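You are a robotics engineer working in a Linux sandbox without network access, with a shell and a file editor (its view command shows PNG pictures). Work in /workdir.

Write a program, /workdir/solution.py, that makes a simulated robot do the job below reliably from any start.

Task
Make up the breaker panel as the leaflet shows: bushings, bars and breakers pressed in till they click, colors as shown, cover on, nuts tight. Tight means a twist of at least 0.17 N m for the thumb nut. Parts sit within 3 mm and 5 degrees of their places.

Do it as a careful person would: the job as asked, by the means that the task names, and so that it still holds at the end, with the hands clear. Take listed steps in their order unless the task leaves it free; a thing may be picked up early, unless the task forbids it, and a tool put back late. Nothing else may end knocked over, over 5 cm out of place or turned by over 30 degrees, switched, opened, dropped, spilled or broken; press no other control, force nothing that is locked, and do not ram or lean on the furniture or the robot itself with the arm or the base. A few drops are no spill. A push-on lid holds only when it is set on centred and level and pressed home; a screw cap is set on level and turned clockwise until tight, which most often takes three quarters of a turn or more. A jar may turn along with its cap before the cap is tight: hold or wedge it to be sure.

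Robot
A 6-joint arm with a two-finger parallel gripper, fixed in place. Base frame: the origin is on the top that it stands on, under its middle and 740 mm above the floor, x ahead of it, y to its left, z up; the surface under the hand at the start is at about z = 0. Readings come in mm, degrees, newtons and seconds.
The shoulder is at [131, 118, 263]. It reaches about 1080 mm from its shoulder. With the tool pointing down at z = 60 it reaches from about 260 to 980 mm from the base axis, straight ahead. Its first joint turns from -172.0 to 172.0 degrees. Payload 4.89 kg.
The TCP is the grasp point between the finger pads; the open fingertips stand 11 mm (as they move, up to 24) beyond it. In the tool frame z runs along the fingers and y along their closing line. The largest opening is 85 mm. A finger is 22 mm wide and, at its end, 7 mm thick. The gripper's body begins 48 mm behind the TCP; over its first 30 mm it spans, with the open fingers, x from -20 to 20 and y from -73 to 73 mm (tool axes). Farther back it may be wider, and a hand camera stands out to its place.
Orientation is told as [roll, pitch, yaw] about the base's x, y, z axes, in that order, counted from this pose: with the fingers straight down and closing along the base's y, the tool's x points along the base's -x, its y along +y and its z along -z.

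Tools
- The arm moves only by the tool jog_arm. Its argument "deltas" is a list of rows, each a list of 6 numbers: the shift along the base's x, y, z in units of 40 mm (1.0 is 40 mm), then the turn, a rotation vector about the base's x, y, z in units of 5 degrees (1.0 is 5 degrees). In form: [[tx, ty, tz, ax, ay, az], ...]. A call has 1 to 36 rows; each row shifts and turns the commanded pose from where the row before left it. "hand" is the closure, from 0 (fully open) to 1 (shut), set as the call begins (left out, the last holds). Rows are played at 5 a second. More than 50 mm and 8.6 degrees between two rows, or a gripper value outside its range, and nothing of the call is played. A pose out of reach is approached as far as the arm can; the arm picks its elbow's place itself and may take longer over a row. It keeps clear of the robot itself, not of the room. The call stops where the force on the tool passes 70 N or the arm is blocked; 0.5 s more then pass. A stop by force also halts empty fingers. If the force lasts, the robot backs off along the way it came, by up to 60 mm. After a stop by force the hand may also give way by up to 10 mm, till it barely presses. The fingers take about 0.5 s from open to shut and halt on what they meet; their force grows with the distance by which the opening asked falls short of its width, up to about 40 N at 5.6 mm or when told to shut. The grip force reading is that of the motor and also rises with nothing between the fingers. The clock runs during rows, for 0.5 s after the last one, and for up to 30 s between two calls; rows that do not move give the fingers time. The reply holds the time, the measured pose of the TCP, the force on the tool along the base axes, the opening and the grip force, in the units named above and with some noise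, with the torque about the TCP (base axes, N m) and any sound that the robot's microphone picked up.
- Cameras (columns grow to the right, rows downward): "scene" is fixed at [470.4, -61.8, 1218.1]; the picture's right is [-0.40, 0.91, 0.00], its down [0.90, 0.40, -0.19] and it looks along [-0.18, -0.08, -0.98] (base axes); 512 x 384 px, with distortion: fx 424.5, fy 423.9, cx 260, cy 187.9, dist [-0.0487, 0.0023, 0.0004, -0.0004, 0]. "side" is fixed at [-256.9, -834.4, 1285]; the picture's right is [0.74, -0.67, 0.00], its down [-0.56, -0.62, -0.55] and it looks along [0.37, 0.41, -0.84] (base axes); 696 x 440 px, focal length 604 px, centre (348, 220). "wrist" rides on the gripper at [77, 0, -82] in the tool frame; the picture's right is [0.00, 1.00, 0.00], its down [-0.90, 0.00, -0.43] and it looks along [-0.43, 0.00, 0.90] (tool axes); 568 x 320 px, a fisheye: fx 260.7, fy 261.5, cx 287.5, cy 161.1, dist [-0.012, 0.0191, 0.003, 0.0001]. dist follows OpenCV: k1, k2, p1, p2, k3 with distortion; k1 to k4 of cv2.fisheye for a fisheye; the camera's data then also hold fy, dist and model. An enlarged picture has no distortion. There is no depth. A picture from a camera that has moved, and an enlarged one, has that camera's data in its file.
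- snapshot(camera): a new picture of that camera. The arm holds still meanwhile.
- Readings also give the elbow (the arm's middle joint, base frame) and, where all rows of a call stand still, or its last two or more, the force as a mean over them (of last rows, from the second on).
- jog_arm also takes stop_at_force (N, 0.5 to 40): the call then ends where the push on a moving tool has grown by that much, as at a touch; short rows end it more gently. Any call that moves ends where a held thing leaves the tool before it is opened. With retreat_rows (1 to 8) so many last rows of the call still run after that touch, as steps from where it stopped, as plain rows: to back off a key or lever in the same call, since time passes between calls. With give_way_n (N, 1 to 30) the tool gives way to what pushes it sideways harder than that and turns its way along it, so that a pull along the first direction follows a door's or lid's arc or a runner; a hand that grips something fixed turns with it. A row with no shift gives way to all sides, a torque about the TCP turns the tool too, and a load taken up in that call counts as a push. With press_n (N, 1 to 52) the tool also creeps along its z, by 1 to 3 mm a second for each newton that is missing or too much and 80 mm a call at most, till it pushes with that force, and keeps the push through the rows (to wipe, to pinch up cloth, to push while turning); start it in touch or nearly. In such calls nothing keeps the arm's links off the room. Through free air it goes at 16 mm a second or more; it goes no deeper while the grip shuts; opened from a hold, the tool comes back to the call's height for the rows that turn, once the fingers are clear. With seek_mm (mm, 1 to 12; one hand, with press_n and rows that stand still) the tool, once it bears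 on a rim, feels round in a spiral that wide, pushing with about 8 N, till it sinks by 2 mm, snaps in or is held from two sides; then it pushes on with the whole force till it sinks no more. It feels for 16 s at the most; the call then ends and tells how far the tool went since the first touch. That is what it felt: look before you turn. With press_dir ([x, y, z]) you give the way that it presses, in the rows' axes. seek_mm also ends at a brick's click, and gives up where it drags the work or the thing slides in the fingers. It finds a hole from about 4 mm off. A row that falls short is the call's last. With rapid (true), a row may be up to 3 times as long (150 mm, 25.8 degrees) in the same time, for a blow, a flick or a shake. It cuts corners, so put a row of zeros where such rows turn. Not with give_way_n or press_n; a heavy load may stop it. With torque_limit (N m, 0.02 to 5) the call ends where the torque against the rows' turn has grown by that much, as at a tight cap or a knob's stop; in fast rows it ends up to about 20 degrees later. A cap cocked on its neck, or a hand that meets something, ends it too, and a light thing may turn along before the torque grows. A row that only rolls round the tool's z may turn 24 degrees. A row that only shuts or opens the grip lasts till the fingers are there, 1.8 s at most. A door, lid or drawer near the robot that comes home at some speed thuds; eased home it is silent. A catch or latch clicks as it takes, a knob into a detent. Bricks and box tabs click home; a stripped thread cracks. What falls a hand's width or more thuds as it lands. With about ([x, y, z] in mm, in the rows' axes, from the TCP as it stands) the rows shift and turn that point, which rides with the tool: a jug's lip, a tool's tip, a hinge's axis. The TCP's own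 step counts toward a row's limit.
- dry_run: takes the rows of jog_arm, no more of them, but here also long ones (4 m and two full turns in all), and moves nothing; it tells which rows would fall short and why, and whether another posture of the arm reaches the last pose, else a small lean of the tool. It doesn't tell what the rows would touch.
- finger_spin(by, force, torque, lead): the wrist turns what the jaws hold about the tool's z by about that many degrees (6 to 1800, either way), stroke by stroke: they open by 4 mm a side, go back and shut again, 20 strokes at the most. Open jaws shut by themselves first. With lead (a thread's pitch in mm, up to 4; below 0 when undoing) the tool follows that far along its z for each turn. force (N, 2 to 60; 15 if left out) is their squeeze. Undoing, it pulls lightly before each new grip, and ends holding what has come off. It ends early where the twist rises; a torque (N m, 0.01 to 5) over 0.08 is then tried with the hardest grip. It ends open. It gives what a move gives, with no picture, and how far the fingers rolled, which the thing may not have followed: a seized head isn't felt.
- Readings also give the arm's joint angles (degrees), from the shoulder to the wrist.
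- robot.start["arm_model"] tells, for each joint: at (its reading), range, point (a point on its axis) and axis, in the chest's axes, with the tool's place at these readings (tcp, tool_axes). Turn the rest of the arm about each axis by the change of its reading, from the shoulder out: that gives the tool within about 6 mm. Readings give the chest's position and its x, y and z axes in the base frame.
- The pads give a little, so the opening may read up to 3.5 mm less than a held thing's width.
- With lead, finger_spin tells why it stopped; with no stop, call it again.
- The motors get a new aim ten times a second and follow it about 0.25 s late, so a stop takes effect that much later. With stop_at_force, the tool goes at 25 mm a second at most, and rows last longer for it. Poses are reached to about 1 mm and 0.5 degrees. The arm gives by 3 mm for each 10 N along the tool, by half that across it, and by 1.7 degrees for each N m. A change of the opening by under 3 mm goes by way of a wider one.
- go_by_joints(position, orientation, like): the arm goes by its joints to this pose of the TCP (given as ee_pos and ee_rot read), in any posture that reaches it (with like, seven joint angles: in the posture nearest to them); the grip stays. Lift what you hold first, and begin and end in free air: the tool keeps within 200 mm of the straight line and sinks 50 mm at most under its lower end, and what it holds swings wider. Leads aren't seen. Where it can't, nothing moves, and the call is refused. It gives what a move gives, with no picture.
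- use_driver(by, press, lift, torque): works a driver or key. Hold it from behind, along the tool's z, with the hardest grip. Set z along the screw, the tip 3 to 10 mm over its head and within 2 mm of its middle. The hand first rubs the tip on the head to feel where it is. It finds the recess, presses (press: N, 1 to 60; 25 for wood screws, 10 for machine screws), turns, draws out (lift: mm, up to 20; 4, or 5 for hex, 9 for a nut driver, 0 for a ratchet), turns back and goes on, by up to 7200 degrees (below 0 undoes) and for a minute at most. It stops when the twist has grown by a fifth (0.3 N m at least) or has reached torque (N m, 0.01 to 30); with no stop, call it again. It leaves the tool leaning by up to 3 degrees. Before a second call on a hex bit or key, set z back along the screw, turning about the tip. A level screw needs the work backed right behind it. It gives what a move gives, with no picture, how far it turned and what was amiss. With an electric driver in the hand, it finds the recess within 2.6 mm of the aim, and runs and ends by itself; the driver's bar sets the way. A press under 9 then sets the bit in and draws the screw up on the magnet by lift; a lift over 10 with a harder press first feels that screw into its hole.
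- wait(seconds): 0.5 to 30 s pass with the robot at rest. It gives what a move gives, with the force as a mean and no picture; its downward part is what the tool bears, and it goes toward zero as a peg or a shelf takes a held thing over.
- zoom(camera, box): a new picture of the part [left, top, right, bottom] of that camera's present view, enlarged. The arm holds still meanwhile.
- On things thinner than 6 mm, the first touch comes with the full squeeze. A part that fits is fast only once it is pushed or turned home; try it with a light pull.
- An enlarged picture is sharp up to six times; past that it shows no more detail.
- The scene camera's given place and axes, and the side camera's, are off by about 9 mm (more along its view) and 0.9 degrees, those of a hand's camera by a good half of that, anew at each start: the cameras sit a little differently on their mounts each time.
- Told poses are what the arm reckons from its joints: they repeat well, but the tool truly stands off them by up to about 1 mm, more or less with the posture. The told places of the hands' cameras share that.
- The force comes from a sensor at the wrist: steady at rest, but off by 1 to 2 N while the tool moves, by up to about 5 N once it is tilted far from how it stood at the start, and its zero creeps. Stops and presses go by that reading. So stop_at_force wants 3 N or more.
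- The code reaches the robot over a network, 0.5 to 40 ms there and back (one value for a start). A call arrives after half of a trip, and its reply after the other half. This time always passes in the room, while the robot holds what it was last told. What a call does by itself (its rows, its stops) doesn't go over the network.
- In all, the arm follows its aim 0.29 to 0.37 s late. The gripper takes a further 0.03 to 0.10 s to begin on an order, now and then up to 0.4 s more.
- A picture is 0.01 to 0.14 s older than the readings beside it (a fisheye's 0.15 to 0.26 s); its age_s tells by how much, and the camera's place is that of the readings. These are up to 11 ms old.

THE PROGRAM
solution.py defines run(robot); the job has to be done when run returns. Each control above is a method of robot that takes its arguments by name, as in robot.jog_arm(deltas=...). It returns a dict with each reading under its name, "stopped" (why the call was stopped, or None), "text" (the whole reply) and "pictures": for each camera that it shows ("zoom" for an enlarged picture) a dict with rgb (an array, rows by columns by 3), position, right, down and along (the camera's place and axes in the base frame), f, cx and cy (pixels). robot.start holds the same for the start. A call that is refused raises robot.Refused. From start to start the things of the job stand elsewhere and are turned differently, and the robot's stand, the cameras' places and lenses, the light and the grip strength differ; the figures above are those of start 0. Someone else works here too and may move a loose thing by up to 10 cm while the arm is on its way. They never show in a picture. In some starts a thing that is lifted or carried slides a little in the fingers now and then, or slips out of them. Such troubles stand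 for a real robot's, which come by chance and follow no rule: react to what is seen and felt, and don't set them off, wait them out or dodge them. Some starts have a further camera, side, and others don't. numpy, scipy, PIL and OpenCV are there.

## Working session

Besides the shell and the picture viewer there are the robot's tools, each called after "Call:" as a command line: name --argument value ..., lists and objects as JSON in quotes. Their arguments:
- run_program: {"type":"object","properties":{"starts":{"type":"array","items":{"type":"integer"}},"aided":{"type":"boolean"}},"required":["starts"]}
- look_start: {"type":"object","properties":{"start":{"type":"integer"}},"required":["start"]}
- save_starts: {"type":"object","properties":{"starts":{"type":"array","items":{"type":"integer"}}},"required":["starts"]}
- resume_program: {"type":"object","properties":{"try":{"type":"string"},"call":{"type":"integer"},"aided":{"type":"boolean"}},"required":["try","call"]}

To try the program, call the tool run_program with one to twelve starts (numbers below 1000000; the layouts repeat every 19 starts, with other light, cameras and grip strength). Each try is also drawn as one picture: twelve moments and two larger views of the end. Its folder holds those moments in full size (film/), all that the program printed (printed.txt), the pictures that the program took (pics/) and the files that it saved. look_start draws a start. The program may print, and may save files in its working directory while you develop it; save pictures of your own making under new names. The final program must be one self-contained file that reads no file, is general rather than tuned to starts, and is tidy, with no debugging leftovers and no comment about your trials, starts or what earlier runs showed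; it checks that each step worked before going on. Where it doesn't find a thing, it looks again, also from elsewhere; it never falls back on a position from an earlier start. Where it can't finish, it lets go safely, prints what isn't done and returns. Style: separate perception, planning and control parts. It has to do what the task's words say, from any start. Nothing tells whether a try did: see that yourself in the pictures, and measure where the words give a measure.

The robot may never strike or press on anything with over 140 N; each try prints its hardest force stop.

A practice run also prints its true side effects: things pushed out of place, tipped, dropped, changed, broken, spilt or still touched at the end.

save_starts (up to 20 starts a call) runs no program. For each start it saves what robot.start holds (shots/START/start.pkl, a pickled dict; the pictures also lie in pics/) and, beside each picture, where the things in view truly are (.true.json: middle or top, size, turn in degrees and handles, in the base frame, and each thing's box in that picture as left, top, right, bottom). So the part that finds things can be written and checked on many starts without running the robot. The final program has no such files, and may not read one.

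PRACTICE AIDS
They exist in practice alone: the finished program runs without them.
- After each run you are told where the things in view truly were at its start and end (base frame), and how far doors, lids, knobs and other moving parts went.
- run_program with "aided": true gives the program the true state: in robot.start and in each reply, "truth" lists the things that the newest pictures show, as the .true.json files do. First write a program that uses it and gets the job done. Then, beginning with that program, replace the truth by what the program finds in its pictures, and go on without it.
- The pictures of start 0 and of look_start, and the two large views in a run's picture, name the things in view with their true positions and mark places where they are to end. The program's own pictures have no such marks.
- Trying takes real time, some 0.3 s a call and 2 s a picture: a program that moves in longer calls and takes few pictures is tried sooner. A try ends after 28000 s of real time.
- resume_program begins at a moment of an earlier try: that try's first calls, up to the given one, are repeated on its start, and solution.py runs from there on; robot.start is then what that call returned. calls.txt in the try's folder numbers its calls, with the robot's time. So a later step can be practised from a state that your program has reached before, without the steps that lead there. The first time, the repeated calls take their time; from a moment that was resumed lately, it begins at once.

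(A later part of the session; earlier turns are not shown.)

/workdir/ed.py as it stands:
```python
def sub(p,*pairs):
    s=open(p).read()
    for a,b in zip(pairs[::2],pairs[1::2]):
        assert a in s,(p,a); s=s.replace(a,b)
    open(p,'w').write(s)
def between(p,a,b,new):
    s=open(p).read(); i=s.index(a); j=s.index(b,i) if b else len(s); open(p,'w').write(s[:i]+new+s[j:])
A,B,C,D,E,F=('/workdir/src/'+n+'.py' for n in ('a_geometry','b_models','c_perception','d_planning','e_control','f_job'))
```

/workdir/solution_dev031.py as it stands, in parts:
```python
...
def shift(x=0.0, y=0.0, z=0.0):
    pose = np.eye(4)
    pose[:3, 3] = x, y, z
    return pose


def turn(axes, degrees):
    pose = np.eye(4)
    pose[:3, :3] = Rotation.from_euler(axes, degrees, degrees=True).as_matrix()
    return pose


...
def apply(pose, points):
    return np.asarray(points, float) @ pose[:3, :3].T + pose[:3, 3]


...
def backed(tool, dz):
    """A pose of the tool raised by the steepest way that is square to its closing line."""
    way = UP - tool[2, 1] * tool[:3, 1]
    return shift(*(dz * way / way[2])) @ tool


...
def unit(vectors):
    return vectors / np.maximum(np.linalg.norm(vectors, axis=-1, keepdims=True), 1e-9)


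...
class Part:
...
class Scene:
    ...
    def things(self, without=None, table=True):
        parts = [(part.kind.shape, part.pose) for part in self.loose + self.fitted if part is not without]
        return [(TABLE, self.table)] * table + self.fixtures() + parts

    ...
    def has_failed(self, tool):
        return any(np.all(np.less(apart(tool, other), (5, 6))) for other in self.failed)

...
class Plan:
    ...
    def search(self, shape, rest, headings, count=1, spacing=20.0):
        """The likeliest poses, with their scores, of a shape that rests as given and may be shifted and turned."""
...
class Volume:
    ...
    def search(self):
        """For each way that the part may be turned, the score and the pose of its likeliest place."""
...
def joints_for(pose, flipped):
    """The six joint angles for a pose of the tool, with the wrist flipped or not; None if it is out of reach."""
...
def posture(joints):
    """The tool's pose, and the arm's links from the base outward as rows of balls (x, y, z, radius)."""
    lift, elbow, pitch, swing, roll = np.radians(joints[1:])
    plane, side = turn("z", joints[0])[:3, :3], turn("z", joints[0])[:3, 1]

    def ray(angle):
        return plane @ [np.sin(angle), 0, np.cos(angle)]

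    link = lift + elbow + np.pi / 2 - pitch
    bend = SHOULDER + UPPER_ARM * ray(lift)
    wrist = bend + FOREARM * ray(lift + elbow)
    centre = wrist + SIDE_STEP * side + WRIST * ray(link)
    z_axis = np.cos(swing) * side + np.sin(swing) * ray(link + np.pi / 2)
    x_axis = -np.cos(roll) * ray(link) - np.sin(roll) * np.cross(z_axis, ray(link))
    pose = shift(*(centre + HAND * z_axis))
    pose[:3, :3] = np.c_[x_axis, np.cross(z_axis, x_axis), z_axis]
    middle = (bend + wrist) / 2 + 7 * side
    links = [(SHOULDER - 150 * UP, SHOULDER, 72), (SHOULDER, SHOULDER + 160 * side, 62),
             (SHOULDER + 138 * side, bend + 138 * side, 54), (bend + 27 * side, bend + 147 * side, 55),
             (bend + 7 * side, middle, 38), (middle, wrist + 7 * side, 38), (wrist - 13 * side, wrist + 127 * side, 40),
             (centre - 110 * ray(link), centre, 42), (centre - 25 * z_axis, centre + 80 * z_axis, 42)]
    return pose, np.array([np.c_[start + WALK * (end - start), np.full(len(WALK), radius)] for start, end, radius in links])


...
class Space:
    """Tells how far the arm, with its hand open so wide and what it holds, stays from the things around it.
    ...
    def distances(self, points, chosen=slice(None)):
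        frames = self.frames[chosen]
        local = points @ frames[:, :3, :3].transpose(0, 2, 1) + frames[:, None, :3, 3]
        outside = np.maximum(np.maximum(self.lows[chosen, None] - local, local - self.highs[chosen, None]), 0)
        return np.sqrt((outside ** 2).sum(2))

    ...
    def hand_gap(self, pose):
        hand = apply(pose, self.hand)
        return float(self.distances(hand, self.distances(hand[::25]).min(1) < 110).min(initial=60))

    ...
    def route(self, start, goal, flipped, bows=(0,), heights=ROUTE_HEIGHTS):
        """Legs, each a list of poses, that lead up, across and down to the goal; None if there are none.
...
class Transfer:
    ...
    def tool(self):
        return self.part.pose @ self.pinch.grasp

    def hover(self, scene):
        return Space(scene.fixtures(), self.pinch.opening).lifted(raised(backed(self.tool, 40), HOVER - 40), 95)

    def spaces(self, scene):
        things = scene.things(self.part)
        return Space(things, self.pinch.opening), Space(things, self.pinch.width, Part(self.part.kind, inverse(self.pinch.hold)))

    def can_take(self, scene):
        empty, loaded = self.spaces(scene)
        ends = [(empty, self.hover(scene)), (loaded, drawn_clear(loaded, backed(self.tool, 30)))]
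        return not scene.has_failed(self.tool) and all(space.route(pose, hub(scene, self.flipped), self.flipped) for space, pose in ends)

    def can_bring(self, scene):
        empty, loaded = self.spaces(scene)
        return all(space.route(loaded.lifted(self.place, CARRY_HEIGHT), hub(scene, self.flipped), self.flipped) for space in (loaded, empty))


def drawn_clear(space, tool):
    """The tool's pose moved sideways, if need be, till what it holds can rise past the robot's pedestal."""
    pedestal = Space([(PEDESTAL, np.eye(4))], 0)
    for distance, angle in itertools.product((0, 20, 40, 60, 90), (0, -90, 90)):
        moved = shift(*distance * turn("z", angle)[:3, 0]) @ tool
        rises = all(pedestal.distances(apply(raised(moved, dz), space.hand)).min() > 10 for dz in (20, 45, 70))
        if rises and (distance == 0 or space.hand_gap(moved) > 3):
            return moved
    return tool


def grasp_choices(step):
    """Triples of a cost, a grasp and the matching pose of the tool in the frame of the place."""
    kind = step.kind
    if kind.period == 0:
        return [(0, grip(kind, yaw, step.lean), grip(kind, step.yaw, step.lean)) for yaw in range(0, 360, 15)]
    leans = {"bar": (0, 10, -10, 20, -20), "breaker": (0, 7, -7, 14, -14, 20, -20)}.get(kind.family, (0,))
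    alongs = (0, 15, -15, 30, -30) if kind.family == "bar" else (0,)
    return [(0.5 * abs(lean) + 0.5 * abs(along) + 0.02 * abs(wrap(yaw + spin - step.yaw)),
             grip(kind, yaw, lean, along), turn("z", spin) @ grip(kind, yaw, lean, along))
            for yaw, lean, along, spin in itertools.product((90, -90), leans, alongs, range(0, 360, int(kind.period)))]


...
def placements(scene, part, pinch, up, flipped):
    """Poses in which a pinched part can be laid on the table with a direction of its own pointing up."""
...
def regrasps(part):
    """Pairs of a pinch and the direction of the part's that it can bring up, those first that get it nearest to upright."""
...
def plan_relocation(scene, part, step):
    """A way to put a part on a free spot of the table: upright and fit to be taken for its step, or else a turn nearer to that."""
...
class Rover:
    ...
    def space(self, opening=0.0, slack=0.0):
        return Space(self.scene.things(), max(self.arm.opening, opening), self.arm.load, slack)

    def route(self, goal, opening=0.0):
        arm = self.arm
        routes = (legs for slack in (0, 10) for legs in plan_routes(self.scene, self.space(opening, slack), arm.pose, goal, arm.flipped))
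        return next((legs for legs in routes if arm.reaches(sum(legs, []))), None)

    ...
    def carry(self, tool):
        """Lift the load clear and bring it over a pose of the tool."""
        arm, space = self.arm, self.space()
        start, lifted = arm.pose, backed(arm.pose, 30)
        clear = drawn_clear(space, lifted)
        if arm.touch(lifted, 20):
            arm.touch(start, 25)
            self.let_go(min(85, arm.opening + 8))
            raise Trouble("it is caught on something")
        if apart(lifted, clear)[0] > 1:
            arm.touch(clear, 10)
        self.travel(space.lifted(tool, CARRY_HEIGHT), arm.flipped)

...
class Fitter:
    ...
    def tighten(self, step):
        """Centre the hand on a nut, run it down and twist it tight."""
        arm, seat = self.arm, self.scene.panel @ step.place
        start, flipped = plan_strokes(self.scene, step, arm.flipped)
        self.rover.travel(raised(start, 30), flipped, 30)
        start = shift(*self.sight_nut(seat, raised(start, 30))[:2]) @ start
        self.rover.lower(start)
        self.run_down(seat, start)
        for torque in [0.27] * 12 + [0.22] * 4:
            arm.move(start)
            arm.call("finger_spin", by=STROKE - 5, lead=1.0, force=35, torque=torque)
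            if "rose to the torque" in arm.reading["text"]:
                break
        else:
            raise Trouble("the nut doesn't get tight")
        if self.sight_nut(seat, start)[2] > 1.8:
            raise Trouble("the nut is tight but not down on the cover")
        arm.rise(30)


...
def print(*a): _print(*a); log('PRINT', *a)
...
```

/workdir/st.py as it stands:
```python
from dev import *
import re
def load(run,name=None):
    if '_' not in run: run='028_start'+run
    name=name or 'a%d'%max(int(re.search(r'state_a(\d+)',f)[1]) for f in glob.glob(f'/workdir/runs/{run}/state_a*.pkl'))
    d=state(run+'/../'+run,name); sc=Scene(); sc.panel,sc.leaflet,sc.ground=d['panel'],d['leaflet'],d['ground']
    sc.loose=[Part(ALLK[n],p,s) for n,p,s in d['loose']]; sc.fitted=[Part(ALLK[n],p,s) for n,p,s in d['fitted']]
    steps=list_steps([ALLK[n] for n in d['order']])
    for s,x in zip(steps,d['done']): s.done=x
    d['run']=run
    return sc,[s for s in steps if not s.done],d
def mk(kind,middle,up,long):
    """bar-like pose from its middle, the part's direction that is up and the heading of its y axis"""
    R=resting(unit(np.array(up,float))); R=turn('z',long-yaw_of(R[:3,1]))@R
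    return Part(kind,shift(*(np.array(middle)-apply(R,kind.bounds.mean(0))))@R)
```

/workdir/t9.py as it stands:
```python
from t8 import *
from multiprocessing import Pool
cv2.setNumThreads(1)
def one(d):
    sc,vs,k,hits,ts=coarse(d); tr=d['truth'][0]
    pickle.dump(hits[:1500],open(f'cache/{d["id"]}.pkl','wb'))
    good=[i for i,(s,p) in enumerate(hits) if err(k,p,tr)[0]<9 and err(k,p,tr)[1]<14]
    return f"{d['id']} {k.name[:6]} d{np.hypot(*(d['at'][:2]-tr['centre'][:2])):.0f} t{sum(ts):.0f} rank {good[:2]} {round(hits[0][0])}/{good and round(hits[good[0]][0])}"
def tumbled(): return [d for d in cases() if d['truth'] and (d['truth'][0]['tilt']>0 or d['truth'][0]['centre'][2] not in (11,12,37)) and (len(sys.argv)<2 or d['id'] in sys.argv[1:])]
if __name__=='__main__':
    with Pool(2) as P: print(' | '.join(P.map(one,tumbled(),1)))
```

Call:
resume_program --try "031_start53" --call 181

```text
start 53: the program ran to its end; ended at 300 s after 5 calls; force stops 0; side effects: panel bush1 is still touched; picture: runs/032_start53/film.png
truly, at the start (base frame, mm): panel cover middle [277.0, 202.0, 12.0], turned -96.0 degrees; feeder bushing middle [561.0, 257.0, 11.0], turned -70.0 degrees; cable bushing middle [474.0, 212.0, 11.0], turned -122.0 degrees; cable bushing middle [490.0, 114.0, 11.0], turned -97.0 degrees; cable bushing middle [434.0, 130.0, 11.0], turned -87.0 degrees; cable bushing middle [452.0, 59.0, 11.0], turned -110.0 degrees; neutral bar middle [88.0, -386.0, 11.0], turned -93.0 degrees; ground bar middle [137.0, -582.0, 11.0], turned -92.0 degrees; main breaker middle [416.0, -435.0, 37.0], turned -79.0 degrees; red breaker middle [423.0, -644.0, 37.0], turned -96.0 degrees; yellow breaker middle [277.0, -427.0, 37.0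], turned -97.0 degrees; blue breaker middle [286.0, -669.0, 37.0], turned -117.0 degrees; white breaker middle [302.0, -518.0, 37.0], turned -89.0 degrees; yellow breaker middle [314.0, -607.0, 37.0], turned -94.0 degrees; green breaker middle [285.0, -474.0, 37.0], turned -90.0 degrees; blue breaker middle [459.0, -507.0, 37.0], turned -89.0 degrees
truly, at the end (base frame, mm): panel cover middle [278.0, 202.0, 12.0], turned -96.0 degrees; feeder bushing middle [469.0, 301.0, 28.0], turned -120.0 degrees; cable bushing middle [478.0, 224.0, 11.0], turned -127.0 degrees; cable bushing middle [493.0, 114.0, 11.0], turned -100.0 degrees; cable bushing middle [434.0, 130.0, 11.0], turned -87.0 degrees; cable bushing middle [452.0, 59.0, 11.0], turned -110.0 degrees; neutral bar middle [88.0, -386.0, 11.0], turned -93.0 degrees; ground bar middle [137.0, -582.0, 11.0], turned -92.0 degrees; main breaker middle [416.0, -435.0, 37.0], turned -79.0 degrees; red breaker middle [423.0, -644.0, 37.0], turned -96.0 degrees; yellow breaker middle [277.0, -427.0, 37.0], turned -97.0 degrees; blue breaker middle [286.0, -669.0, 37.0], turned -117.0 degrees; white breaker middle [302.0, -518.0, 37.0], turned -89.0 degrees; yellow breaker middle [314.0, -607.0, 37.0], turned -94.0 degrees; green breaker middle [285.0, -474.0, 37.0], turned -90.0 degrees; blue breaker middle [459.0, -507.0, 37.0], turned -89.0 degrees
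time: 299.8
ee_pos: [448.4, 304.3, 39.3]
ee_rot: [0.2, 58.1, 170.9]
force: [-0.3, -0.6, 1.3]
mean force: [-0.52, -0.6, 1.35]
ft_torque: [0.01, 0.12, 0.1]
grip_width: 32.9
gripper_force: 27.6
joint angles: [40.9, 59.3, 0.0, 131.6, 236.7, 130.7, -147.8]
elbow: [331.9, 243.8, 479.9]
chest position: [-0.0, 0.0, 262.9]
chest axes: [[1.0, 0.0, 0.0], [0.0, 1.0, 0.0], [0.0, 0.0, 1.0]]
hardest press of base, trunk or arm so far: 78 N
stops so far: 1
scene 521 is not a number from 0 to 512
```

```bash
cd /workdir && ls -t runs/032_start53/pics | head -8; ls runs/032_start53/film
```

```text
213_scene.json
213_scene.png
214_side.json
214_side.png
215_zoom.json
215_zoom.png
00_0s.png
01_17s.png
02_39s.png
03_54s.png
04_86s.png
05_105s.png
06_131s.png
07_159s.png
08_198s.png
09_225s.png
10_268s.png
11_300s.png
```

View /workdir/runs/032_start53/film.png

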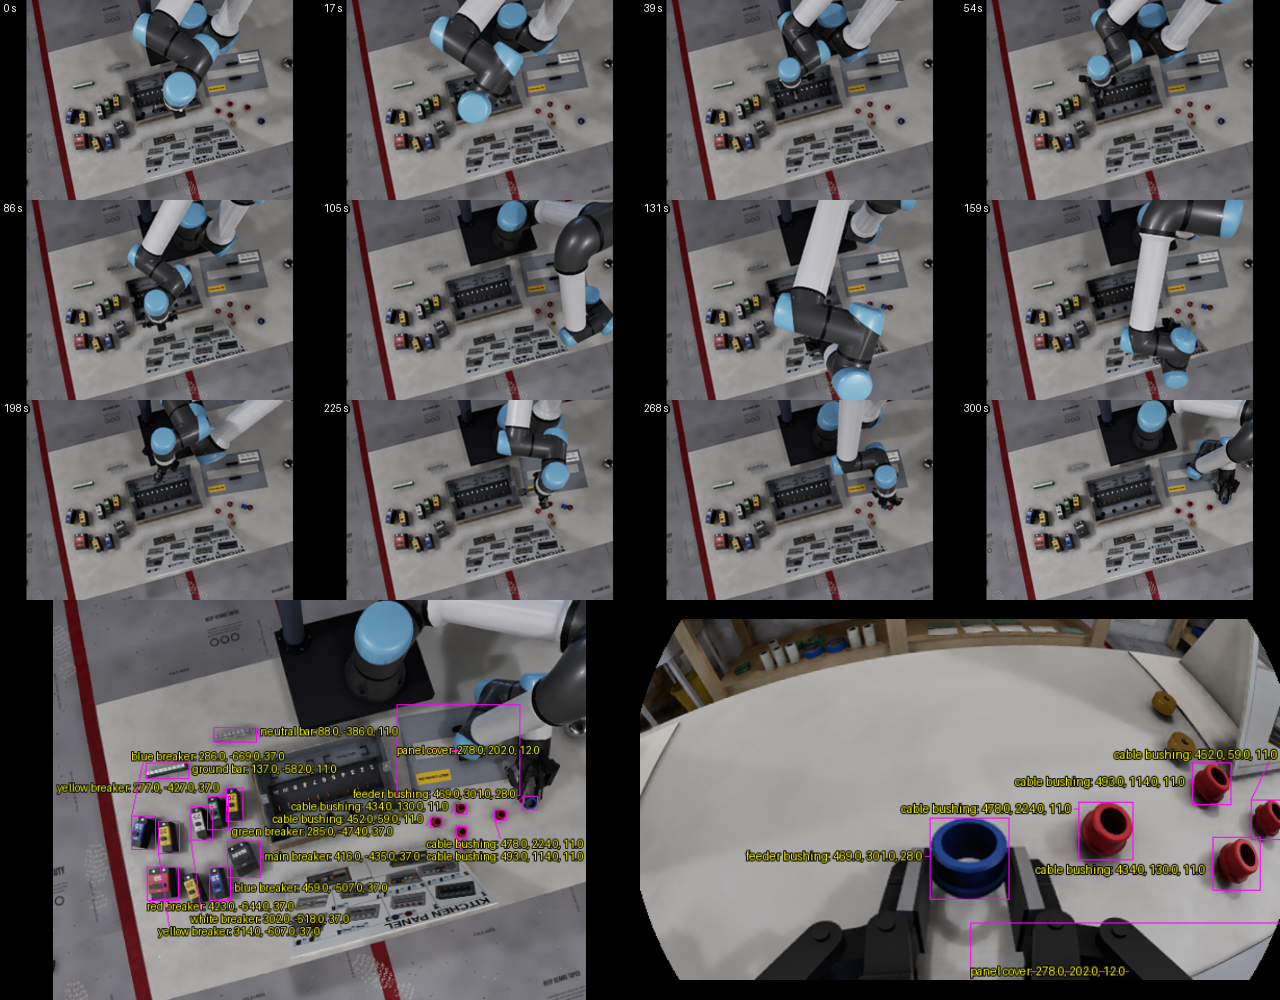

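View /workdir/runs/032_start53/pics/215_zoom.png

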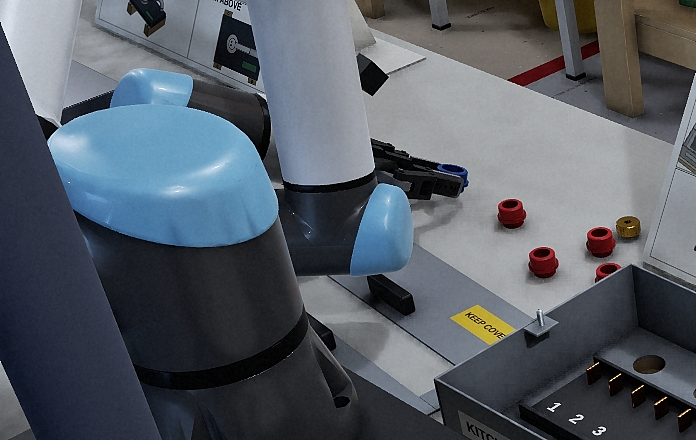

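```bash
cd /workdir && grep -n "def panel_cover" -A14 src/b_models.py; sed -n 215,289p src/b_models.py
```

```text
147:def panel_cover():
148-    shape = Shape(6.0).frame((-100, 114), (-167, 167), 2).frame((-23, 23), (-140, 140), 2)
149-    shape.boxes.append(np.array([[-100, -167, 0], [114, 167, 2]], float))
150-    shape.frame((61.5, 91.3), (-150, -61), 2).frame((-89.5, -39), (45, 156), 2)
151-    handles = [(xs, (-30, 30), (2, 21.5)) for xs in ((33.3, 46.7), (-46.7, -33.3))]
152-    shape.box(*handles[0]).box(*handles[1]).ring(3.3, 2, (0, STUD_Y)).ring(3.3, 2, (0, -STUD_Y))
153-    shape.patch("yellow", lattice([65, 88], [-146, -105, -65], 2)).patch("dull", lattice([-40, 40], [-26, 0, 26], 22))
154-    shape.patch("light", lattice([-86, -42], [49, 100, 152], 2))
155-    shape.patch("not yellow", [[56, -105, 2], [97, -105, 2], [76, -156, 2], [76, -55, 2]])
156-    return Kind("cover", "cover", shape, 360, 13.4, 5.0, [slab(ACROSS_X, *handle) for handle in handles], [(0, UP)], grip_offset=40.0)
157-
158-
159-# The panel's origin is on the table, midway between its studs; x points to the row of holes.
160-FLOOR_Z, DECK_Z, RIM_Z, COVER_Z, NUT_Z, STUD_TOP_Z, STUD_Y = 20.0, 27.0, 82.0, 84.7, 87.1, 100.0, 153.0
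161-SLOT_PITCH = 25.4
    shape.patch("near yellow", lattice(71, [-141, -132, -123], 0))
    shape.patch("not light", np.vstack([lattice(22, [-148, -125, -100], 0), lattice(79, [-110, -85, -55], 0),
                                        lattice([50, 71], [110, 130], 0), lattice(228, [115, 150, 180], 0)]))
    return shape.patch("light", np.vstack([lattice([22, 50, 79], [-190, -163, -40, 25, 180], 0),
                                           lattice(290, [-60, -130, -200], 0)]))


LEAFLET = leaflet_shape()

CAMERA_IN_TOOL = np.array([[0, -0.9035, -0.4286, 77], [1, 0, 0, 0], [0, -0.4286, 0.9035, -81.6], [0, 0, 0, 1]])
CAMERA_HOUSING = Shape(12.0).box((38, 106), (-16, 16), (-120, -78))
PEDESTAL = Shape(20.0).box((-130, 155), (-220, 130), (68, 102))
TABLE = Shape(1000.0).box((-1500, 1500), (-1500, 1500), (-50, 0))


def fingertip_reach(opening):
    """How far the fingertips stand beyond the TCP."""
    return float(np.interp(opening, [17, 25, 34.5, 42.5, 55, 68.5, 77, 85], [24.2, 23.9, 23, 22.2, 19.7, 16.6, 13.7, 10.7]))


def gripper_shape(opening):
    tip, shape = fingertip_reach(opening), Shape(7.0)
    steps = [(11, 0, 7, 0, 37.5), (7.5, 7, 13.5, 6, 38), (14, 0, 24, 36, 41), (14, 5, 33, 41, 47),
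             (14, 5, 42, 47, 55), (14, 5, 56, 55, 72)]
    for side, (half, inner, outer, low, high) in itertools.product((-1, 1), steps):
        across = sorted(side * min(opening / 2 + depth, 73) for depth in (inner, outer))
        shape.box((-half, half), across, (tip - high, tip - low))
    shape.spacing = 14.0
    shape.box((-14, 14), (-73, 73), (-92, -55)).box((-20, 20), (-42, 42), (-100, -48))
    return shape.box((-38, 38), (-38, 38), (-160, -100)).box((-56, -28), (-19, 19), (-122, -82))


class Scene:
    """What stands where."""

    def __init__(self):
        self.panel = self.leaflet = None
        self.ground = None      # the lines that bound the stretch of table which the parts were found on
        self.loose, self.fitted = [], []
        self.failed = []        # poses of the tool at which taking hold did not work out

    @property
    def table(self):
        return shift(z=0 if self.panel is None else self.panel[2, 3])

    def fixtures(self):
        known = [(PEDESTAL, np.eye(4)), (PANEL, self.panel), (LEAFLET, self.leaflet)]
        return [(shape, pose) for shape, pose in known if pose is not None]

    def things(self, without=None, table=True):
        parts = [(part.kind.shape, part.pose) for part in self.loose + self.fitted if part is not without]
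        return [(TABLE, self.table)] * table + self.fixtures() + parts

    def stands(self, part):
        """Whether a part stands upright on the table."""
        return tilt(part.pose) < 0.1 and abs(part.pose[2, 3] - self.table[2, 3]) < 0.1

    def plausibility(self, part):
        """Less than 1 for a part that would be sunk into the table or a fitted part, or would lack support on some side."""
        points = apply(part.pose, [*part.kind.shape.points, part.kind.bounds.mean(0)])

        def gaps(things):
            return np.min([shape.distance(apply(inverse(pose), points)) for shape, pose in things], axis=0)

        solid = [(TABLE, self.table)] + [(other.kind.shape, other.pose) for other in self.fitted if part.kind is not COVER]
        beneath = gaps([thing for thing in self.things() if thing[0] is not LEAFLET])
        hanging = max(beneath[(points - part.middle) @ turn("z", angle)[:3, 0] > -8].min() for angle in range(0, 360, 30))
        return np.interp(-gaps(solid).min(), [1.5, 5], [1, 0.4]) * np.interp(hanging, [4, 12], [1, 0.7])

    def has_failed(self, tool):
        return any(np.all(np.less(apart(tool, other), (5, 6))) for other in self.failed)

    def within_ground(self, points):
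        """How far points lie inside the ground's outline."""
        return -(points[..., :2] @ self.ground[:, :2].T + self.ground[:, 2]).max(-1)
```

```bash
cd /workdir && cat > t41.py <<'E'
from st import *
cases=[('030_start46',[379.6, 327.0, 56.1],[-0.2, 60.0, 178.8]),('031_start52',[431.1, 279.0, 25.2],[-0.4, 58.5, 169.8]),('031_start53',[448.4, 304.2, 39.2],[0.1, 58.1, 170.9]),('031_start53',[483.2, 256.5, 44.2],[-0.8, 60.0, 164.1]),('028_start40',[480.9, 202.3, 48.6],[-0.3, 59.4, 159.4]),('028_start43',[463.2, 279.2, 45.4],[0.7, 59.3, 169.0])]
rows=[]
for run,p,r in cases:
    f=sorted(glob.glob(f'runs/{run}/state_a*.pkl'),key=lambda f:int(re.search(r'state_a(\d+)',f)[1]))[0]
    sc,steps,d=load(run,re.search(r'state_(a\d+)',f)[1])
    pose=shift(*p)@turn('xyz',r)@TOOL_DOWN; _,links=posture(joints_for(pose,False))
    s=Space([(TABLE,sc.table)]+[(q.kind.shape,q.pose) for q in sc.loose if q.kind is COVER],20)
    rows.append((s,links[5][-1][:3],unit(links[5][-1][:3]-links[5][0][:3]),unit(links[6][-1][:3]-links[6][0][:3])))
best=[]
for e,sd in itertools.product(range(0,70,4),range(-60,61,5)):
    g=np.array([s.distances((w+e*a+sd*b)[None]).min() for s,w,a,b in rows]); best.append((g.std(),e,sd,g.mean(),g))
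for b in sorted(best,key=lambda b:b[0])[:8]: print(np.round(b[:4],1),b[4])
print([ (np.round(b[:4],1),b[4]) for b in best if b[2]==0 and b[1] in (0,20,40)])
E
python t41.py
```

```text
[  4.8   0.  -10.   76. ] [81.07 72.68 75.18 67.9  81.85 77.6 ]
[  4.9   4.  -10.   72.5] [77.2  69.58 71.56 64.1  78.6  74.21]
[  4.9   8.  -10.   69.1] [73.34 66.58 67.97 60.32 75.43 70.87]
[  5.    0.  -15.   76.6] [81.94 74.46 74.29 68.54 83.47 76.7 ]
[  5.   12.  -10.   65.7] [69.5  63.69 64.43 56.56 72.34 67.61]
[  5.1   4.  -15.   73.2] [78.11 71.97 70.59 64.8  80.29 73.24]
[ 5.1  0.  -5.  75.5] [80.49 69.73 76.25 67.48 80.51 78.58]
[ 5.2  4.  -5.  72. ] [76.59 66.49 72.7  63.63 77.2  75.26]
[(array([ 5.7,  0. ,  0. , 75.2]), array([80.17, 67.02, 77.47, 67.38, 79.46, 79.65])), (array([ 5.7, 20. ,  0. , 57.6]), array([60.78, 51.07, 60.77, 48.33, 63.47, 61.08])), (array([ 6.4, 40. ,  0. , 41.7]), array([41.8 , 37.69, 46.59, 30.53, 50.44, 42.92]))]
```

```bash
cd /workdir && cat t34.py; cat t12.py | head -50; sed -n 196,214p src/b_models.py; cat t25.py | head -40
```

```text
from t25 import *
sc,steps,d=load('031_start54','a3')
p=Part(ALLK[d['lead'][0]],d['lead'][1]); sc.loose.append(p); print(p.middle,p.pose[:3,2], apply(inverse(sc.leaflet),p.middle), sc.leaflet[:3,3],heading(sc.leaflet))
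stages(sc,p,steps[0]); print(drags(sc,p))
from t9 import *
def three(d):
    sc=scene_of(d); k=ALLK[d['kind']]; s,p=pickle.load(open(f'cache/{d["id"]}f.pkl','rb'))[1]; part=levelled(Part(k,p),sc.table); sc.loose.append(part)
    steps=list_steps([ALLK[n] for n in d['order']]); st=[s for s in steps if s.kind is k and not any(apart(f.pose,sc.panel@s.place)[0]<1 for f in sc.fitted)][0]
    t=time.time(); o=f"{d['id']} {k.name[:4]} {tilt(p):.0f}:"
    if tilt(p)<20 and k.family!='bar' and plan_fit(sc,st,[part]): return o+' direct'
    T=plan_relocation(sc,part,st)
    if T is None: return o+f' NONE drag {plan_drag(sc,part) is not None} {time.time()-t:.0f}s'
    return o+f" w{T.pinch.width:.0f} lean {180-tilt(T.tool):.0f}>{180-tilt(T.place):.0f} up {(T.place@inverse(T.pinch.hold))[2,:3].round().astype(int)} {time.time()-t:.0f}s"
if __name__=='__main__':
    with Pool(2) as P: print(' | '.join(P.map(three,tumbled(),1)))
    for end in (-1, 1):
        shape.line((-97, 165 * end, RIM_Z), (111, 165 * end, RIM_Z)).line((-39, 144 * end, DECK_Z), (39, 144 * end, DECK_Z))
    return shape


PANEL = panel_shape()
PANEL_FLOOR = panel_floor()

# The leaflet's x runs up the sheet from the table, its y to the left; it leans back on a stand.
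LEAFLET_LEAN = turn("y", -60.0)
LEAFLET_VIEW_MIDDLE = np.array([51.0, -101.4, 0.0])
LEAFLET_SLOTS = lattice(45.5, -101.4 + SLOT_Y * 0.2945, 0)


def leaflet_shape():
    shape = Shape(5.0).frame((16.5, 85), (-154.2, -48.7), 0).frame((42.5, 55.5), (-142.5, -60.2), 0)
    shape.frame((66.5, 75.5), (-145.7, -118.7), 0).frame((23, 37.5), (-87.7, -55.7), 0)
    shape.ring(3.6, 0, (49, -56.2)).ring(3.6, 0, (49, -146.5))
    shape.boxes.append(np.array([[0, -210, -8], [306, 210, 0]], float))
from st import *
def stages(sc,part,step):
    space=functools.lru_cache()(lambda o,w:Space(sc.things(w),o)); n=Counter(); ex=[]
    n['pinches']=len(list(pinches(part))); best=(-1,)
    for pinch,up in regrasps(part):
        n['regr']+=1; tool=part.pose@pinch.grasp; ar=space(round(pinch.opening),None)
        g=ar.hand_gap(tool)
        if g>best[0]: best=(g,tool[:3,3].round(),tool[:3,2].round(2),pinch.width,pinch.opening)
        if g<=1.5: continue
        n['at']+=1
        if not all(ar.hand_gap(backed(tool,dz))>1.5 for dz in (12,25,40)): continue
        n['way']+=1
        if not all(space(round(o),part).hand_gap(tool)>0.5 for o in np.linspace(pinch.width+1,pinch.opening,4)[:3]): continue
        n['sweep']+=1
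        for side in (False,True):
            if ar.gap(tool,side)>0:
                n['arm']+=1
                if n['arm']<40:
                    t=Transfer(part,pinch,side); e,l=t.spaces(sc)
                    ex.append((tool[:3,3].round().tolist(),tool[:3,2].round(2).tolist(),side,bool(e.route(t.hover(sc),hub(sc,side),side)),bool(l.route(drawn_clear(l,backed(tool,30)),hub(sc,side),side))))
    print(dict(n),best); print(*ex[:6],sep='\n')
if __name__=='__main__':
  for run,part in (('46',None),('49',None),('44',mk(NEUTRAL_BAR,[132.6,-268.5,7.5],[1,0,.06],-5))):
    sc,steps,d=load(run,'a8' if run=='44' else None)
    if part: sc.loose.append(part)
    part=[p for p in sc.loose if not sc.stands(p)][-1]; print(run,part.middle,part.pose[:3,2],sc.panel[:3,3]); stages(sc,part,steps[0])
```

```bash
cd /workdir && (OMP_NUM_THREADS=1 OPENBLAS_NUM_THREADS=1 python t12.py > t12_before.txt; cat t12_before.txt) && cat > p1.py <<'E'
from ed import *
sub(D,'''             (centre - 110 * ray(link), centre, 42), (centre - 25 * z_axis, centre + 80 * z_axis, 42)]''',
'''             (centre - 110 * ray(link), centre, 42), (centre - 25 * z_axis, centre + 80 * z_axis, 42),
             (wrist, wrist + 45 * ray(lift + elbow), 40)]''')
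between(D,'    def can_take(self, scene):','    def can_bring','''    def can_take(self, scene):
        (empty, loaded), hover = self.spaces(scene), self.hover(scene)
        if scene.has_failed(self.tool) or not is_free(empty, self.tool, (hover - self.tool)[:3, 3], 1.5):
            return False
        ends = [(empty, hover), (loaded, way_out(scene, loaded, self.tool)[1])]
        return all(space.route(pose, hub(scene, self.flipped), self.flipped) for space, pose in ends)

''')
between(D,'def drawn_clear(','def grasp_choices','''def is_free(space, start, way, margin):
    """Whether the hand and its load keep a margin once they have set out on a straight way."""
    shares = np.linspace(0, 1, int(np.linalg.norm(way) / 20) + 1)[1:]
    return all(space.hand_gap(shift(*share * way) @ start) > margin for share in shares)


def way_out(scene, space, tool):
    """The poses that lift a held part and, if need be, draw it sideways till it can rise past the pedestal and the leaflet."""
    overhangs = Space([(PEDESTAL, np.eye(4)), (LEAFLET, scene.leaflet)], 0)

    def headroom(poses):
        return min(overhangs.distances(apply(pose, space.hand)).min() for pose in poses)

    for lift in (30, 8):
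        lifted = backed(tool, lift)
        if headroom([backed(tool, lift / 2), lifted]) < 1:
            continue
        for distance, angle in [(0, 0), *itertools.product((21, 41, 61, 91), (0, -90, 90, 45, -45, 180, 135, -135))]:
            way = distance * turn("z", angle)[:3, 0]
            if headroom(shift(*way + dz * UP) @ lifted for dz in (20, 45, 70)) > 9 and is_free(space, lifted, way, 3):
                return lifted, shift(*way) @ lifted
    return backed(tool, 30), backed(tool, 30)


''')
sub(F,'''        start, lifted = arm.pose, backed(arm.pose, 30)
        clear = drawn_clear(space, lifted)
''','''        start, (lifted, clear) = arm.pose, way_out(self.scene, space, arm.pose)
''','[0.27] * 12 + [0.22] * 4','[0.27] * 9 + [0.22] * 4 + [0.19] * 3')
sub('t25.py','drawn_clear(l,backed(tool,30))','way_out(sc,l,tool)[1]')
E
python p1.py && cat >> t34.py <<'E'
t=time.time(); T=plan_relocation(sc,p,steps[0]); print(time.time()-t, T and (T.tool[:3,3],T.tool[:3,2],T.flipped,T.place[:3,3],T.place[:3,2],[w[:3,3] for w in way_out(sc,T.spaces(sc)[1],T.tool)]))
E
python t34.py; OMP_NUM_THREADS=1 OPENBLAS_NUM_THREADS=1 python t12.py
```

```text
14.0 cabl 2: w26 lean 10>11 up [0 0 1] 1s | 14.2 main 18: w49 lean 0>18 up [0 0 1] 2s | 14.3 yell 79: w75 lean 20>59 up [0 0 1] 1s | 14.5 cabl 177: w26 lean 30>57 up [1 0 0] 1s | 24.0 cabl 70: w22 lean 20>5 up [1 0 0] 5s | 24.2 main 139: w49 lean 30>19 up [-1  0  0] 1s | 25.1 main 10: direct | 25.2 yell 99: w75 lean 60>39 up [0 0 1] 1s | 26.0 neut 0: w10 lean 8>0 up [0 0 1] 3s | 26.1 main 99: w75 lean 50>49 up [0 0 1] 2s | 26.2 yell 92: w75 lean 43>52 up [0 0 1] 1s | 27.0 neut 145: w16 lean 51>46 up [0 1 0] 2s | 27.1 main 11: direct | 27.2 yell 90: w75 lean 50>40 up [0 0 1] 1s | 28.0 grou 4: w10 lean 18>4 up [0 0 1] 5s | 28.1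 red  80: w49 lean 30>60 up [0 0 1] 2s | 28.2 blue 91: w75 lean 40>51 up [0 0 1] 1s | 29.0 main 26: w75 lean 46>33 up [0 0 1] 21s | 29.1 yell 86: w75 lean 32>56 up [0 0 1] 1s | 30.0 red  72: w49 lean 19>62 up [0 0 1] 3s | 30.1 blue 93: w75 lean 43>53 up [0 0 1] 1s | 30.2 yell 29: w24 lean 16>16 up [0 0 1] 1s | 31.0 yell 78: w75 lean 20>58 up [0 0 1] 1s | 31.1 whit 51: w75 lean 14>40 up [0 0 1] 2s | 31.2 gree 87: w45 lean 40>47 up [0 0 1] 3s | 32.0 whit 90: w75 lean 52>41 up [0 0 1] 1s | 32.1 gree 77: w24 lean 39>45 up [0 0 1] 1s | 32.3 blue 90: w75 lean 30>60 up [0 0 1] 1s | 32.4 yell 90: w75 lean 40>50 up [0 0 1] 1s | 33.0 gree 57: w75 lean 17>46 up [0 0 1] 1s | 34.0 cove 6: direct
[512.62  17.4   16.91] [-0.33 -0.93 -0.17] [ 38.43 220.2  -36.04] [ 466.07 -203.64    1.65] 1.0056915529452584
{'pinches': 2311, 'regr': 4548, 'at': 172, 'way': 111, 'sweep': 111, 'arm': 87} (5.510539118475806, array([516.,  25.,  32.]), array([-0.22, -0.6 , -0.77]), np.float64(32.0), np.float64(46.0))
([515.0, 22.0, 34.0], [-0.18, -0.47, -0.87], False, False, False)
([515.0, 22.0, 34.0], [-0.18, -0.47, -0.87], False, False, False)
([512.0, 24.0, 33.0], [-0.03, -0.53, -0.85], False, True, True)
([512.0, 24.0, 33.0], [-0.03, -0.53, -0.85], False, True, True)
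([516.0, 26.0, 36.0], [-0.13, -0.32, -0.94], False, False, True)
([516.0, 26.0, 36.0], [-0.13, -0.32, -0.94], False, False, True)
[array([42.47, 42.38,  0.  ]), array([60.  , -0.06, -0.  ]), array([ 0.06, 60.  ,  0.  ]), array([ 42.38, -42.47,   0.  ]), array([-42.38,  42.47,   0.  ])]
12.714570760726929 None
14.0 cabl 2: w26 lean 10>11 up [0 0 1] 2s | 14.2 main 18: w49 lean 0>18 up [0 0 1] 2s | 14.3 yell 79: w75 lean 20>59 up [0 0 1] 1s | 14.5 cabl 177: w26 lean 30>57 up [1 0 0] 1s | 24.0 cabl 70: w22 lean 20>5 up [1 0 0] 5s | 24.2 main 139: w49 lean 30>19 up [-1  0  0] 2s | 25.1 main 10: direct | 25.2 yell 99: w75 lean 60>39 up [0 0 1] 2s | 26.0 neut 0: w10 lean 8>0 up [0 0 1] 3s | 26.1 main 99: w75 lean 50>49 up [0 0 1] 2s | 26.2 yell 92: w75 lean 43>52 up [0 0 1] 1s | 27.0 neut 145: w16 lean 51>46 up [0 1 0] 2s | 27.1 main 11: direct | 27.2 yell 90: w75 lean 50>40 up [0 0 1] 1s | 28.0 grou 4: w10 lean 18>4 up [0 0 1] 6s | 28.1 red  80: w49 lean 30>60 up [0 0 1] 2s | 28.2 blue 91: w75 lean 40>51 up [0 0 1] 1s | 29.0 main 26: w75 lean 46>33 up [0 0 1] 20s | 29.1 yell 86: w75 lean 32>56 up [0 0 1] 1s | 30.0 red  72: w49 lean 19>62 up [0 0 1] 3s | 30.1 blue 93: w75 lean 43>53 up [0 0 1] 1s | 30.2 yell 29: w24 lean 16>16 up [0 0 1] 1s | 31.0 yell 78: w75 lean 20>58 up [0 0 1] 1s | 31.1 whit 51: w75 lean 14>40 up [0 0 1] 2s | 31.2 gree 87: w45 lean 40>47 up [0 0 1] 3s | 32.0 whit 90: w75 lean 52>41 up [0 0 1] 1s | 32.1 gree 77: w24 lean 39>45 up [0 0 1] 2s | 32.3 blue 90: w75 lean 30>60 up [0 0 1] 1s | 32.4 yell 90: w75 lean 40>50 up [0 0 1] 1s | 33.0 gree 57: w75 lean 17>46 up [0 0 1] 1s | 34.0 cove 6: direct
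```

```bash
cd /workdir && cat > t42.py <<'E'
from t25 import *
sc,steps,d=load('031_start54','a3')
part=Part(ALLK[d['lead'][0]],d['lead'][1]); sc.loose.append(part); step=steps[0]; scene=sc
space, refused = functools.lru_cache()(lambda opening, without: Space(scene.things(without), opening)), set()
k=0
for pinch, up in regrasps(part):
    tool, around = part.pose @ pinch.grasp, space(round(pinch.opening), None)
    sort = (*tool[:3, :3].round(1).ravel(), *np.round(tool[:3, 3] / 25), *up)
    if not all(around.hand_gap(backed(tool, dz)) > 1.5 for dz in (0, 12, 25, 40)): continue
    if not all(space(round(opening), part).hand_gap(tool) > 0.5 for opening in np.linspace(pinch.width + 1, pinch.opening, 4)[:3]): continue
    r=sort in refused; refused.add(sort)
    for tr in (Transfer(part, pinch, side) for side in (False, True)):
        if around.gap(tool,tr.flipped)<=0: continue
        (e,l),h=tr.spaces(scene),tr.hover(scene)
        a=(is_free(e,tool,(h-tool)[:3,3],1.5),bool(e.route(h,hub(sc,tr.flipped),tr.flipped)),bool(l.route(way_out(sc,l,tool)[1],hub(sc,tr.flipped),tr.flipped)))
        pl=len(list(itertools.islice(placements(scene, part, pinch, up, tr.flipped), 12))) if all(a) else None
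        k+=1
        if k<45: print('R' if r else ' ',tool[:3,3].round(),tool[:3,2].round(2),pinch.width,round(pinch.opening),up,tr.flipped,a,pl, round(e.hand_gap(h),1))
E
python t42.py
```

```text
  [515.  22.  34.] [-0.18 -0.47 -0.87] 32.0 46 [-0.5  -0.87  0.  ] False (False, False, False) None 0.0
  [515.  22.  34.] [-0.18 -0.47 -0.87] 32.0 46 [-0.5  -0.87  0.  ] False (False, False, False) None 0.0
  [512.  24.  33.] [-0.03 -0.53 -0.85] 32.0 46 [-0.31 -0.95  0.  ] False (False, True, True) None 0.0
  [512.  24.  33.] [-0.03 -0.53 -0.85] 32.0 46 [-0.31 -0.95  0.  ] False (False, True, True) None 0.0
  [516.  26.  36.] [-0.13 -0.32 -0.94] 32.0 46 [-0.5  -0.87  0.  ] False (False, False, True) None 0.0
  [516.  26.  36.] [-0.13 -0.32 -0.94] 32.0 46 [-0.5  -0.87  0.  ] False (False, False, True) None 0.0
R [516.  26.  34.] [-0.18 -0.47 -0.87] 32.0 46 [-0.5  -0.87  0.  ] False (False, False, True) None 0.0
R [516.  26.  34.] [-0.18 -0.47 -0.87] 32.0 46 [-0.5  -0.87  0.  ] False (False, False, True) None 0.0
  [512.  27.  36.] [ 0.04 -0.38 -0.92] 32.0 46 [-0.31 -0.95  0.  ] False (False, True, True) None 0.0
  [512.  27.  36.] [ 0.04 -0.38 -0.92] 32.0 46 [-0.31 -0.95  0.  ] False (False, True, True) None 0.0
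  [513.  27.  34.] [-0.03 -0.53 -0.85] 32.0 46 [-0.31 -0.95  0.  ] False (False, True, True) None 0.0
  [513.  27.  34.] [-0.03 -0.53 -0.85] 32.0 46 [-0.31 -0.95  0.  ] False (False, True, True) None 0.0
R [514.  21.  37.] [-0.18 -0.47 -0.87] 32.0 46 [-0.5  -0.87  0.  ] False (False, False, True) None 0.0
R [514.  21.  37.] [-0.18 -0.47 -0.87] 32.0 46 [-0.5  -0.87  0.  ] False (False, False, True) None 0.0
  [515.  24.  34.] [-0.22 -0.6  -0.77] 32.0 46 [-0.5  -0.87  0.  ] False (False, False, True) None 0.0
R [515.  24.  37.] [-0.18 -0.47 -0.87] 32.0 46 [-0.5  -0.87  0.  ] False (False, False, True) None 0.0
R [515.  24.  37.] [-0.18 -0.47 -0.87] 32.0 46 [-0.5  -0.87  0.  ] False (False, False, True) None 0.0
  [512.  25.  34.] [-0.1  -0.65 -0.75] 32.0 46 [-0.31 -0.95  0.  ] True (False, False, False) None 0.0
  [512.  25.  34.] [-0.1  -0.65 -0.75] 32.0 46 [-0.31 -0.95  0.  ] False (False, True, True) None 0.0
  [512.  25.  34.] [-0.1  -0.65 -0.75] 32.0 46 [-0.31 -0.95  0.  ] True (False, False, False) None 0.0
R [517.  29.  35.] [-0.18 -0.47 -0.87] 32.0 46 [-0.5  -0.87  0.  ] False (False, False, True) None 0.0
R [517.  29.  35.] [-0.18 -0.47 -0.87] 32.0 46 [-0.5  -0.87  0.  ] False (False, False, True) None 0.0
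R [512.  26.  37.] [-0.03 -0.53 -0.85] 32.0 46 [-0.31 -0.95  0.  ] False (False, True, True) None 0.0
R [512.  26.  37.] [-0.03 -0.53 -0.85] 32.0 46 [-0.31 -0.95  0.  ] False (False, True, True) None 0.0
R [514.  30.  34.] [-0.03 -0.53 -0.85] 32.0 46 [-0.31 -0.95  0.  ] False (False, True, True) None 0.0
R [514.  30.  34.] [-0.03 -0.53 -0.85] 32.0 46 [-0.31 -0.95  0.  ] False (False, True, True) None 0.0
R [517.  29.  37.] [-0.13 -0.32 -0.94] 32.0 46 [-0.5  -0.87  0.  ] False (False, False, True) None 0.0
R [517.  29.  37.] [-0.13 -0.32 -0.94] 32.0 46 [-0.5  -0.87  0.  ] False (False, False, True) None 0.0
R [516.  28.  35.] [-0.22 -0.6  -0.77] 32.0 46 [-0.5  -0.87  0.  ] False (False, False, True) None 0.0
  [514.  28.  31.] [-0.16 -0.76 -0.63] 32.0 46 [-0.31 -0.95  0.  ] True (False, False, False) None 0.0
  [514.  30.  37.] [ 0.04 -0.38 -0.92] 32.0 46 [-0.31 -0.95  0.  ] False (False, True, True) None 0.0
  [514.  30.  37.] [ 0.04 -0.38 -0.92] 32.0 46 [-0.31 -0.95  0.  ] False (False, True, True) None 0.0
  [513.  29.  34.] [-0.1  -0.65 -0.75] 32.0 46 [-0.31 -0.95  0.  ] True (False, False, False) None 0.0
  [513.  29.  34.] [-0.1  -0.65 -0.75] 32.0 46 [-0.31 -0.95  0.  ] False (False, True, True) None 0.0
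  [513.  29.  34.] [-0.1  -0.65 -0.75] 32.0 46 [-0.31 -0.95  0.  ] True (False, False, False) None 0.0
R [518.  32.  33.] [-0.22 -0.6  -0.77] 32.0 46 [-0.5  -0.87  0.  ] True (False, False, False) None 0.0
  [516.  27.  38.] [-0.18 -0.47 -0.87] 32.0 46 [-0.5  -0.87  0.  ] False (False, False, True) None 0.0
  [516.  27.  38.] [-0.18 -0.47 -0.87] 32.0 46 [-0.5  -0.87  0.  ] False (False, False, True) None 0.0
R [515.  31.  31.] [-0.16 -0.76 -0.63] 32.0 46 [-0.31 -0.95  0.  ] True (False, False, False) None 0.0
  [511.  25.  39.] [ 0.04 -0.38 -0.92] 32.0 46 [-0.31 -0.95  0.  ] False (False, True, True) None 0.0
  [511.  25.  39.] [ 0.04 -0.38 -0.92] 32.0 46 [-0.31 -0.95  0.  ] False (False, True, True) None 0.0
R [515.  33.  32.] [-0.1  -0.65 -0.75] 32.0 46 [-0.31 -0.95  0.  ] True (False, False, False) None 0.0
R [518.  31.  35.] [-0.22 -0.6  -0.77] 32.0 46 [-0.5  -0.87  0.  ] False (False, False, True) None 0.0
R [513.  29.  37.] [-0.03 -0.53 -0.85] 32.0 46 [-0.31 -0.95  0.  ] False (False, True, True) None 0.0
```

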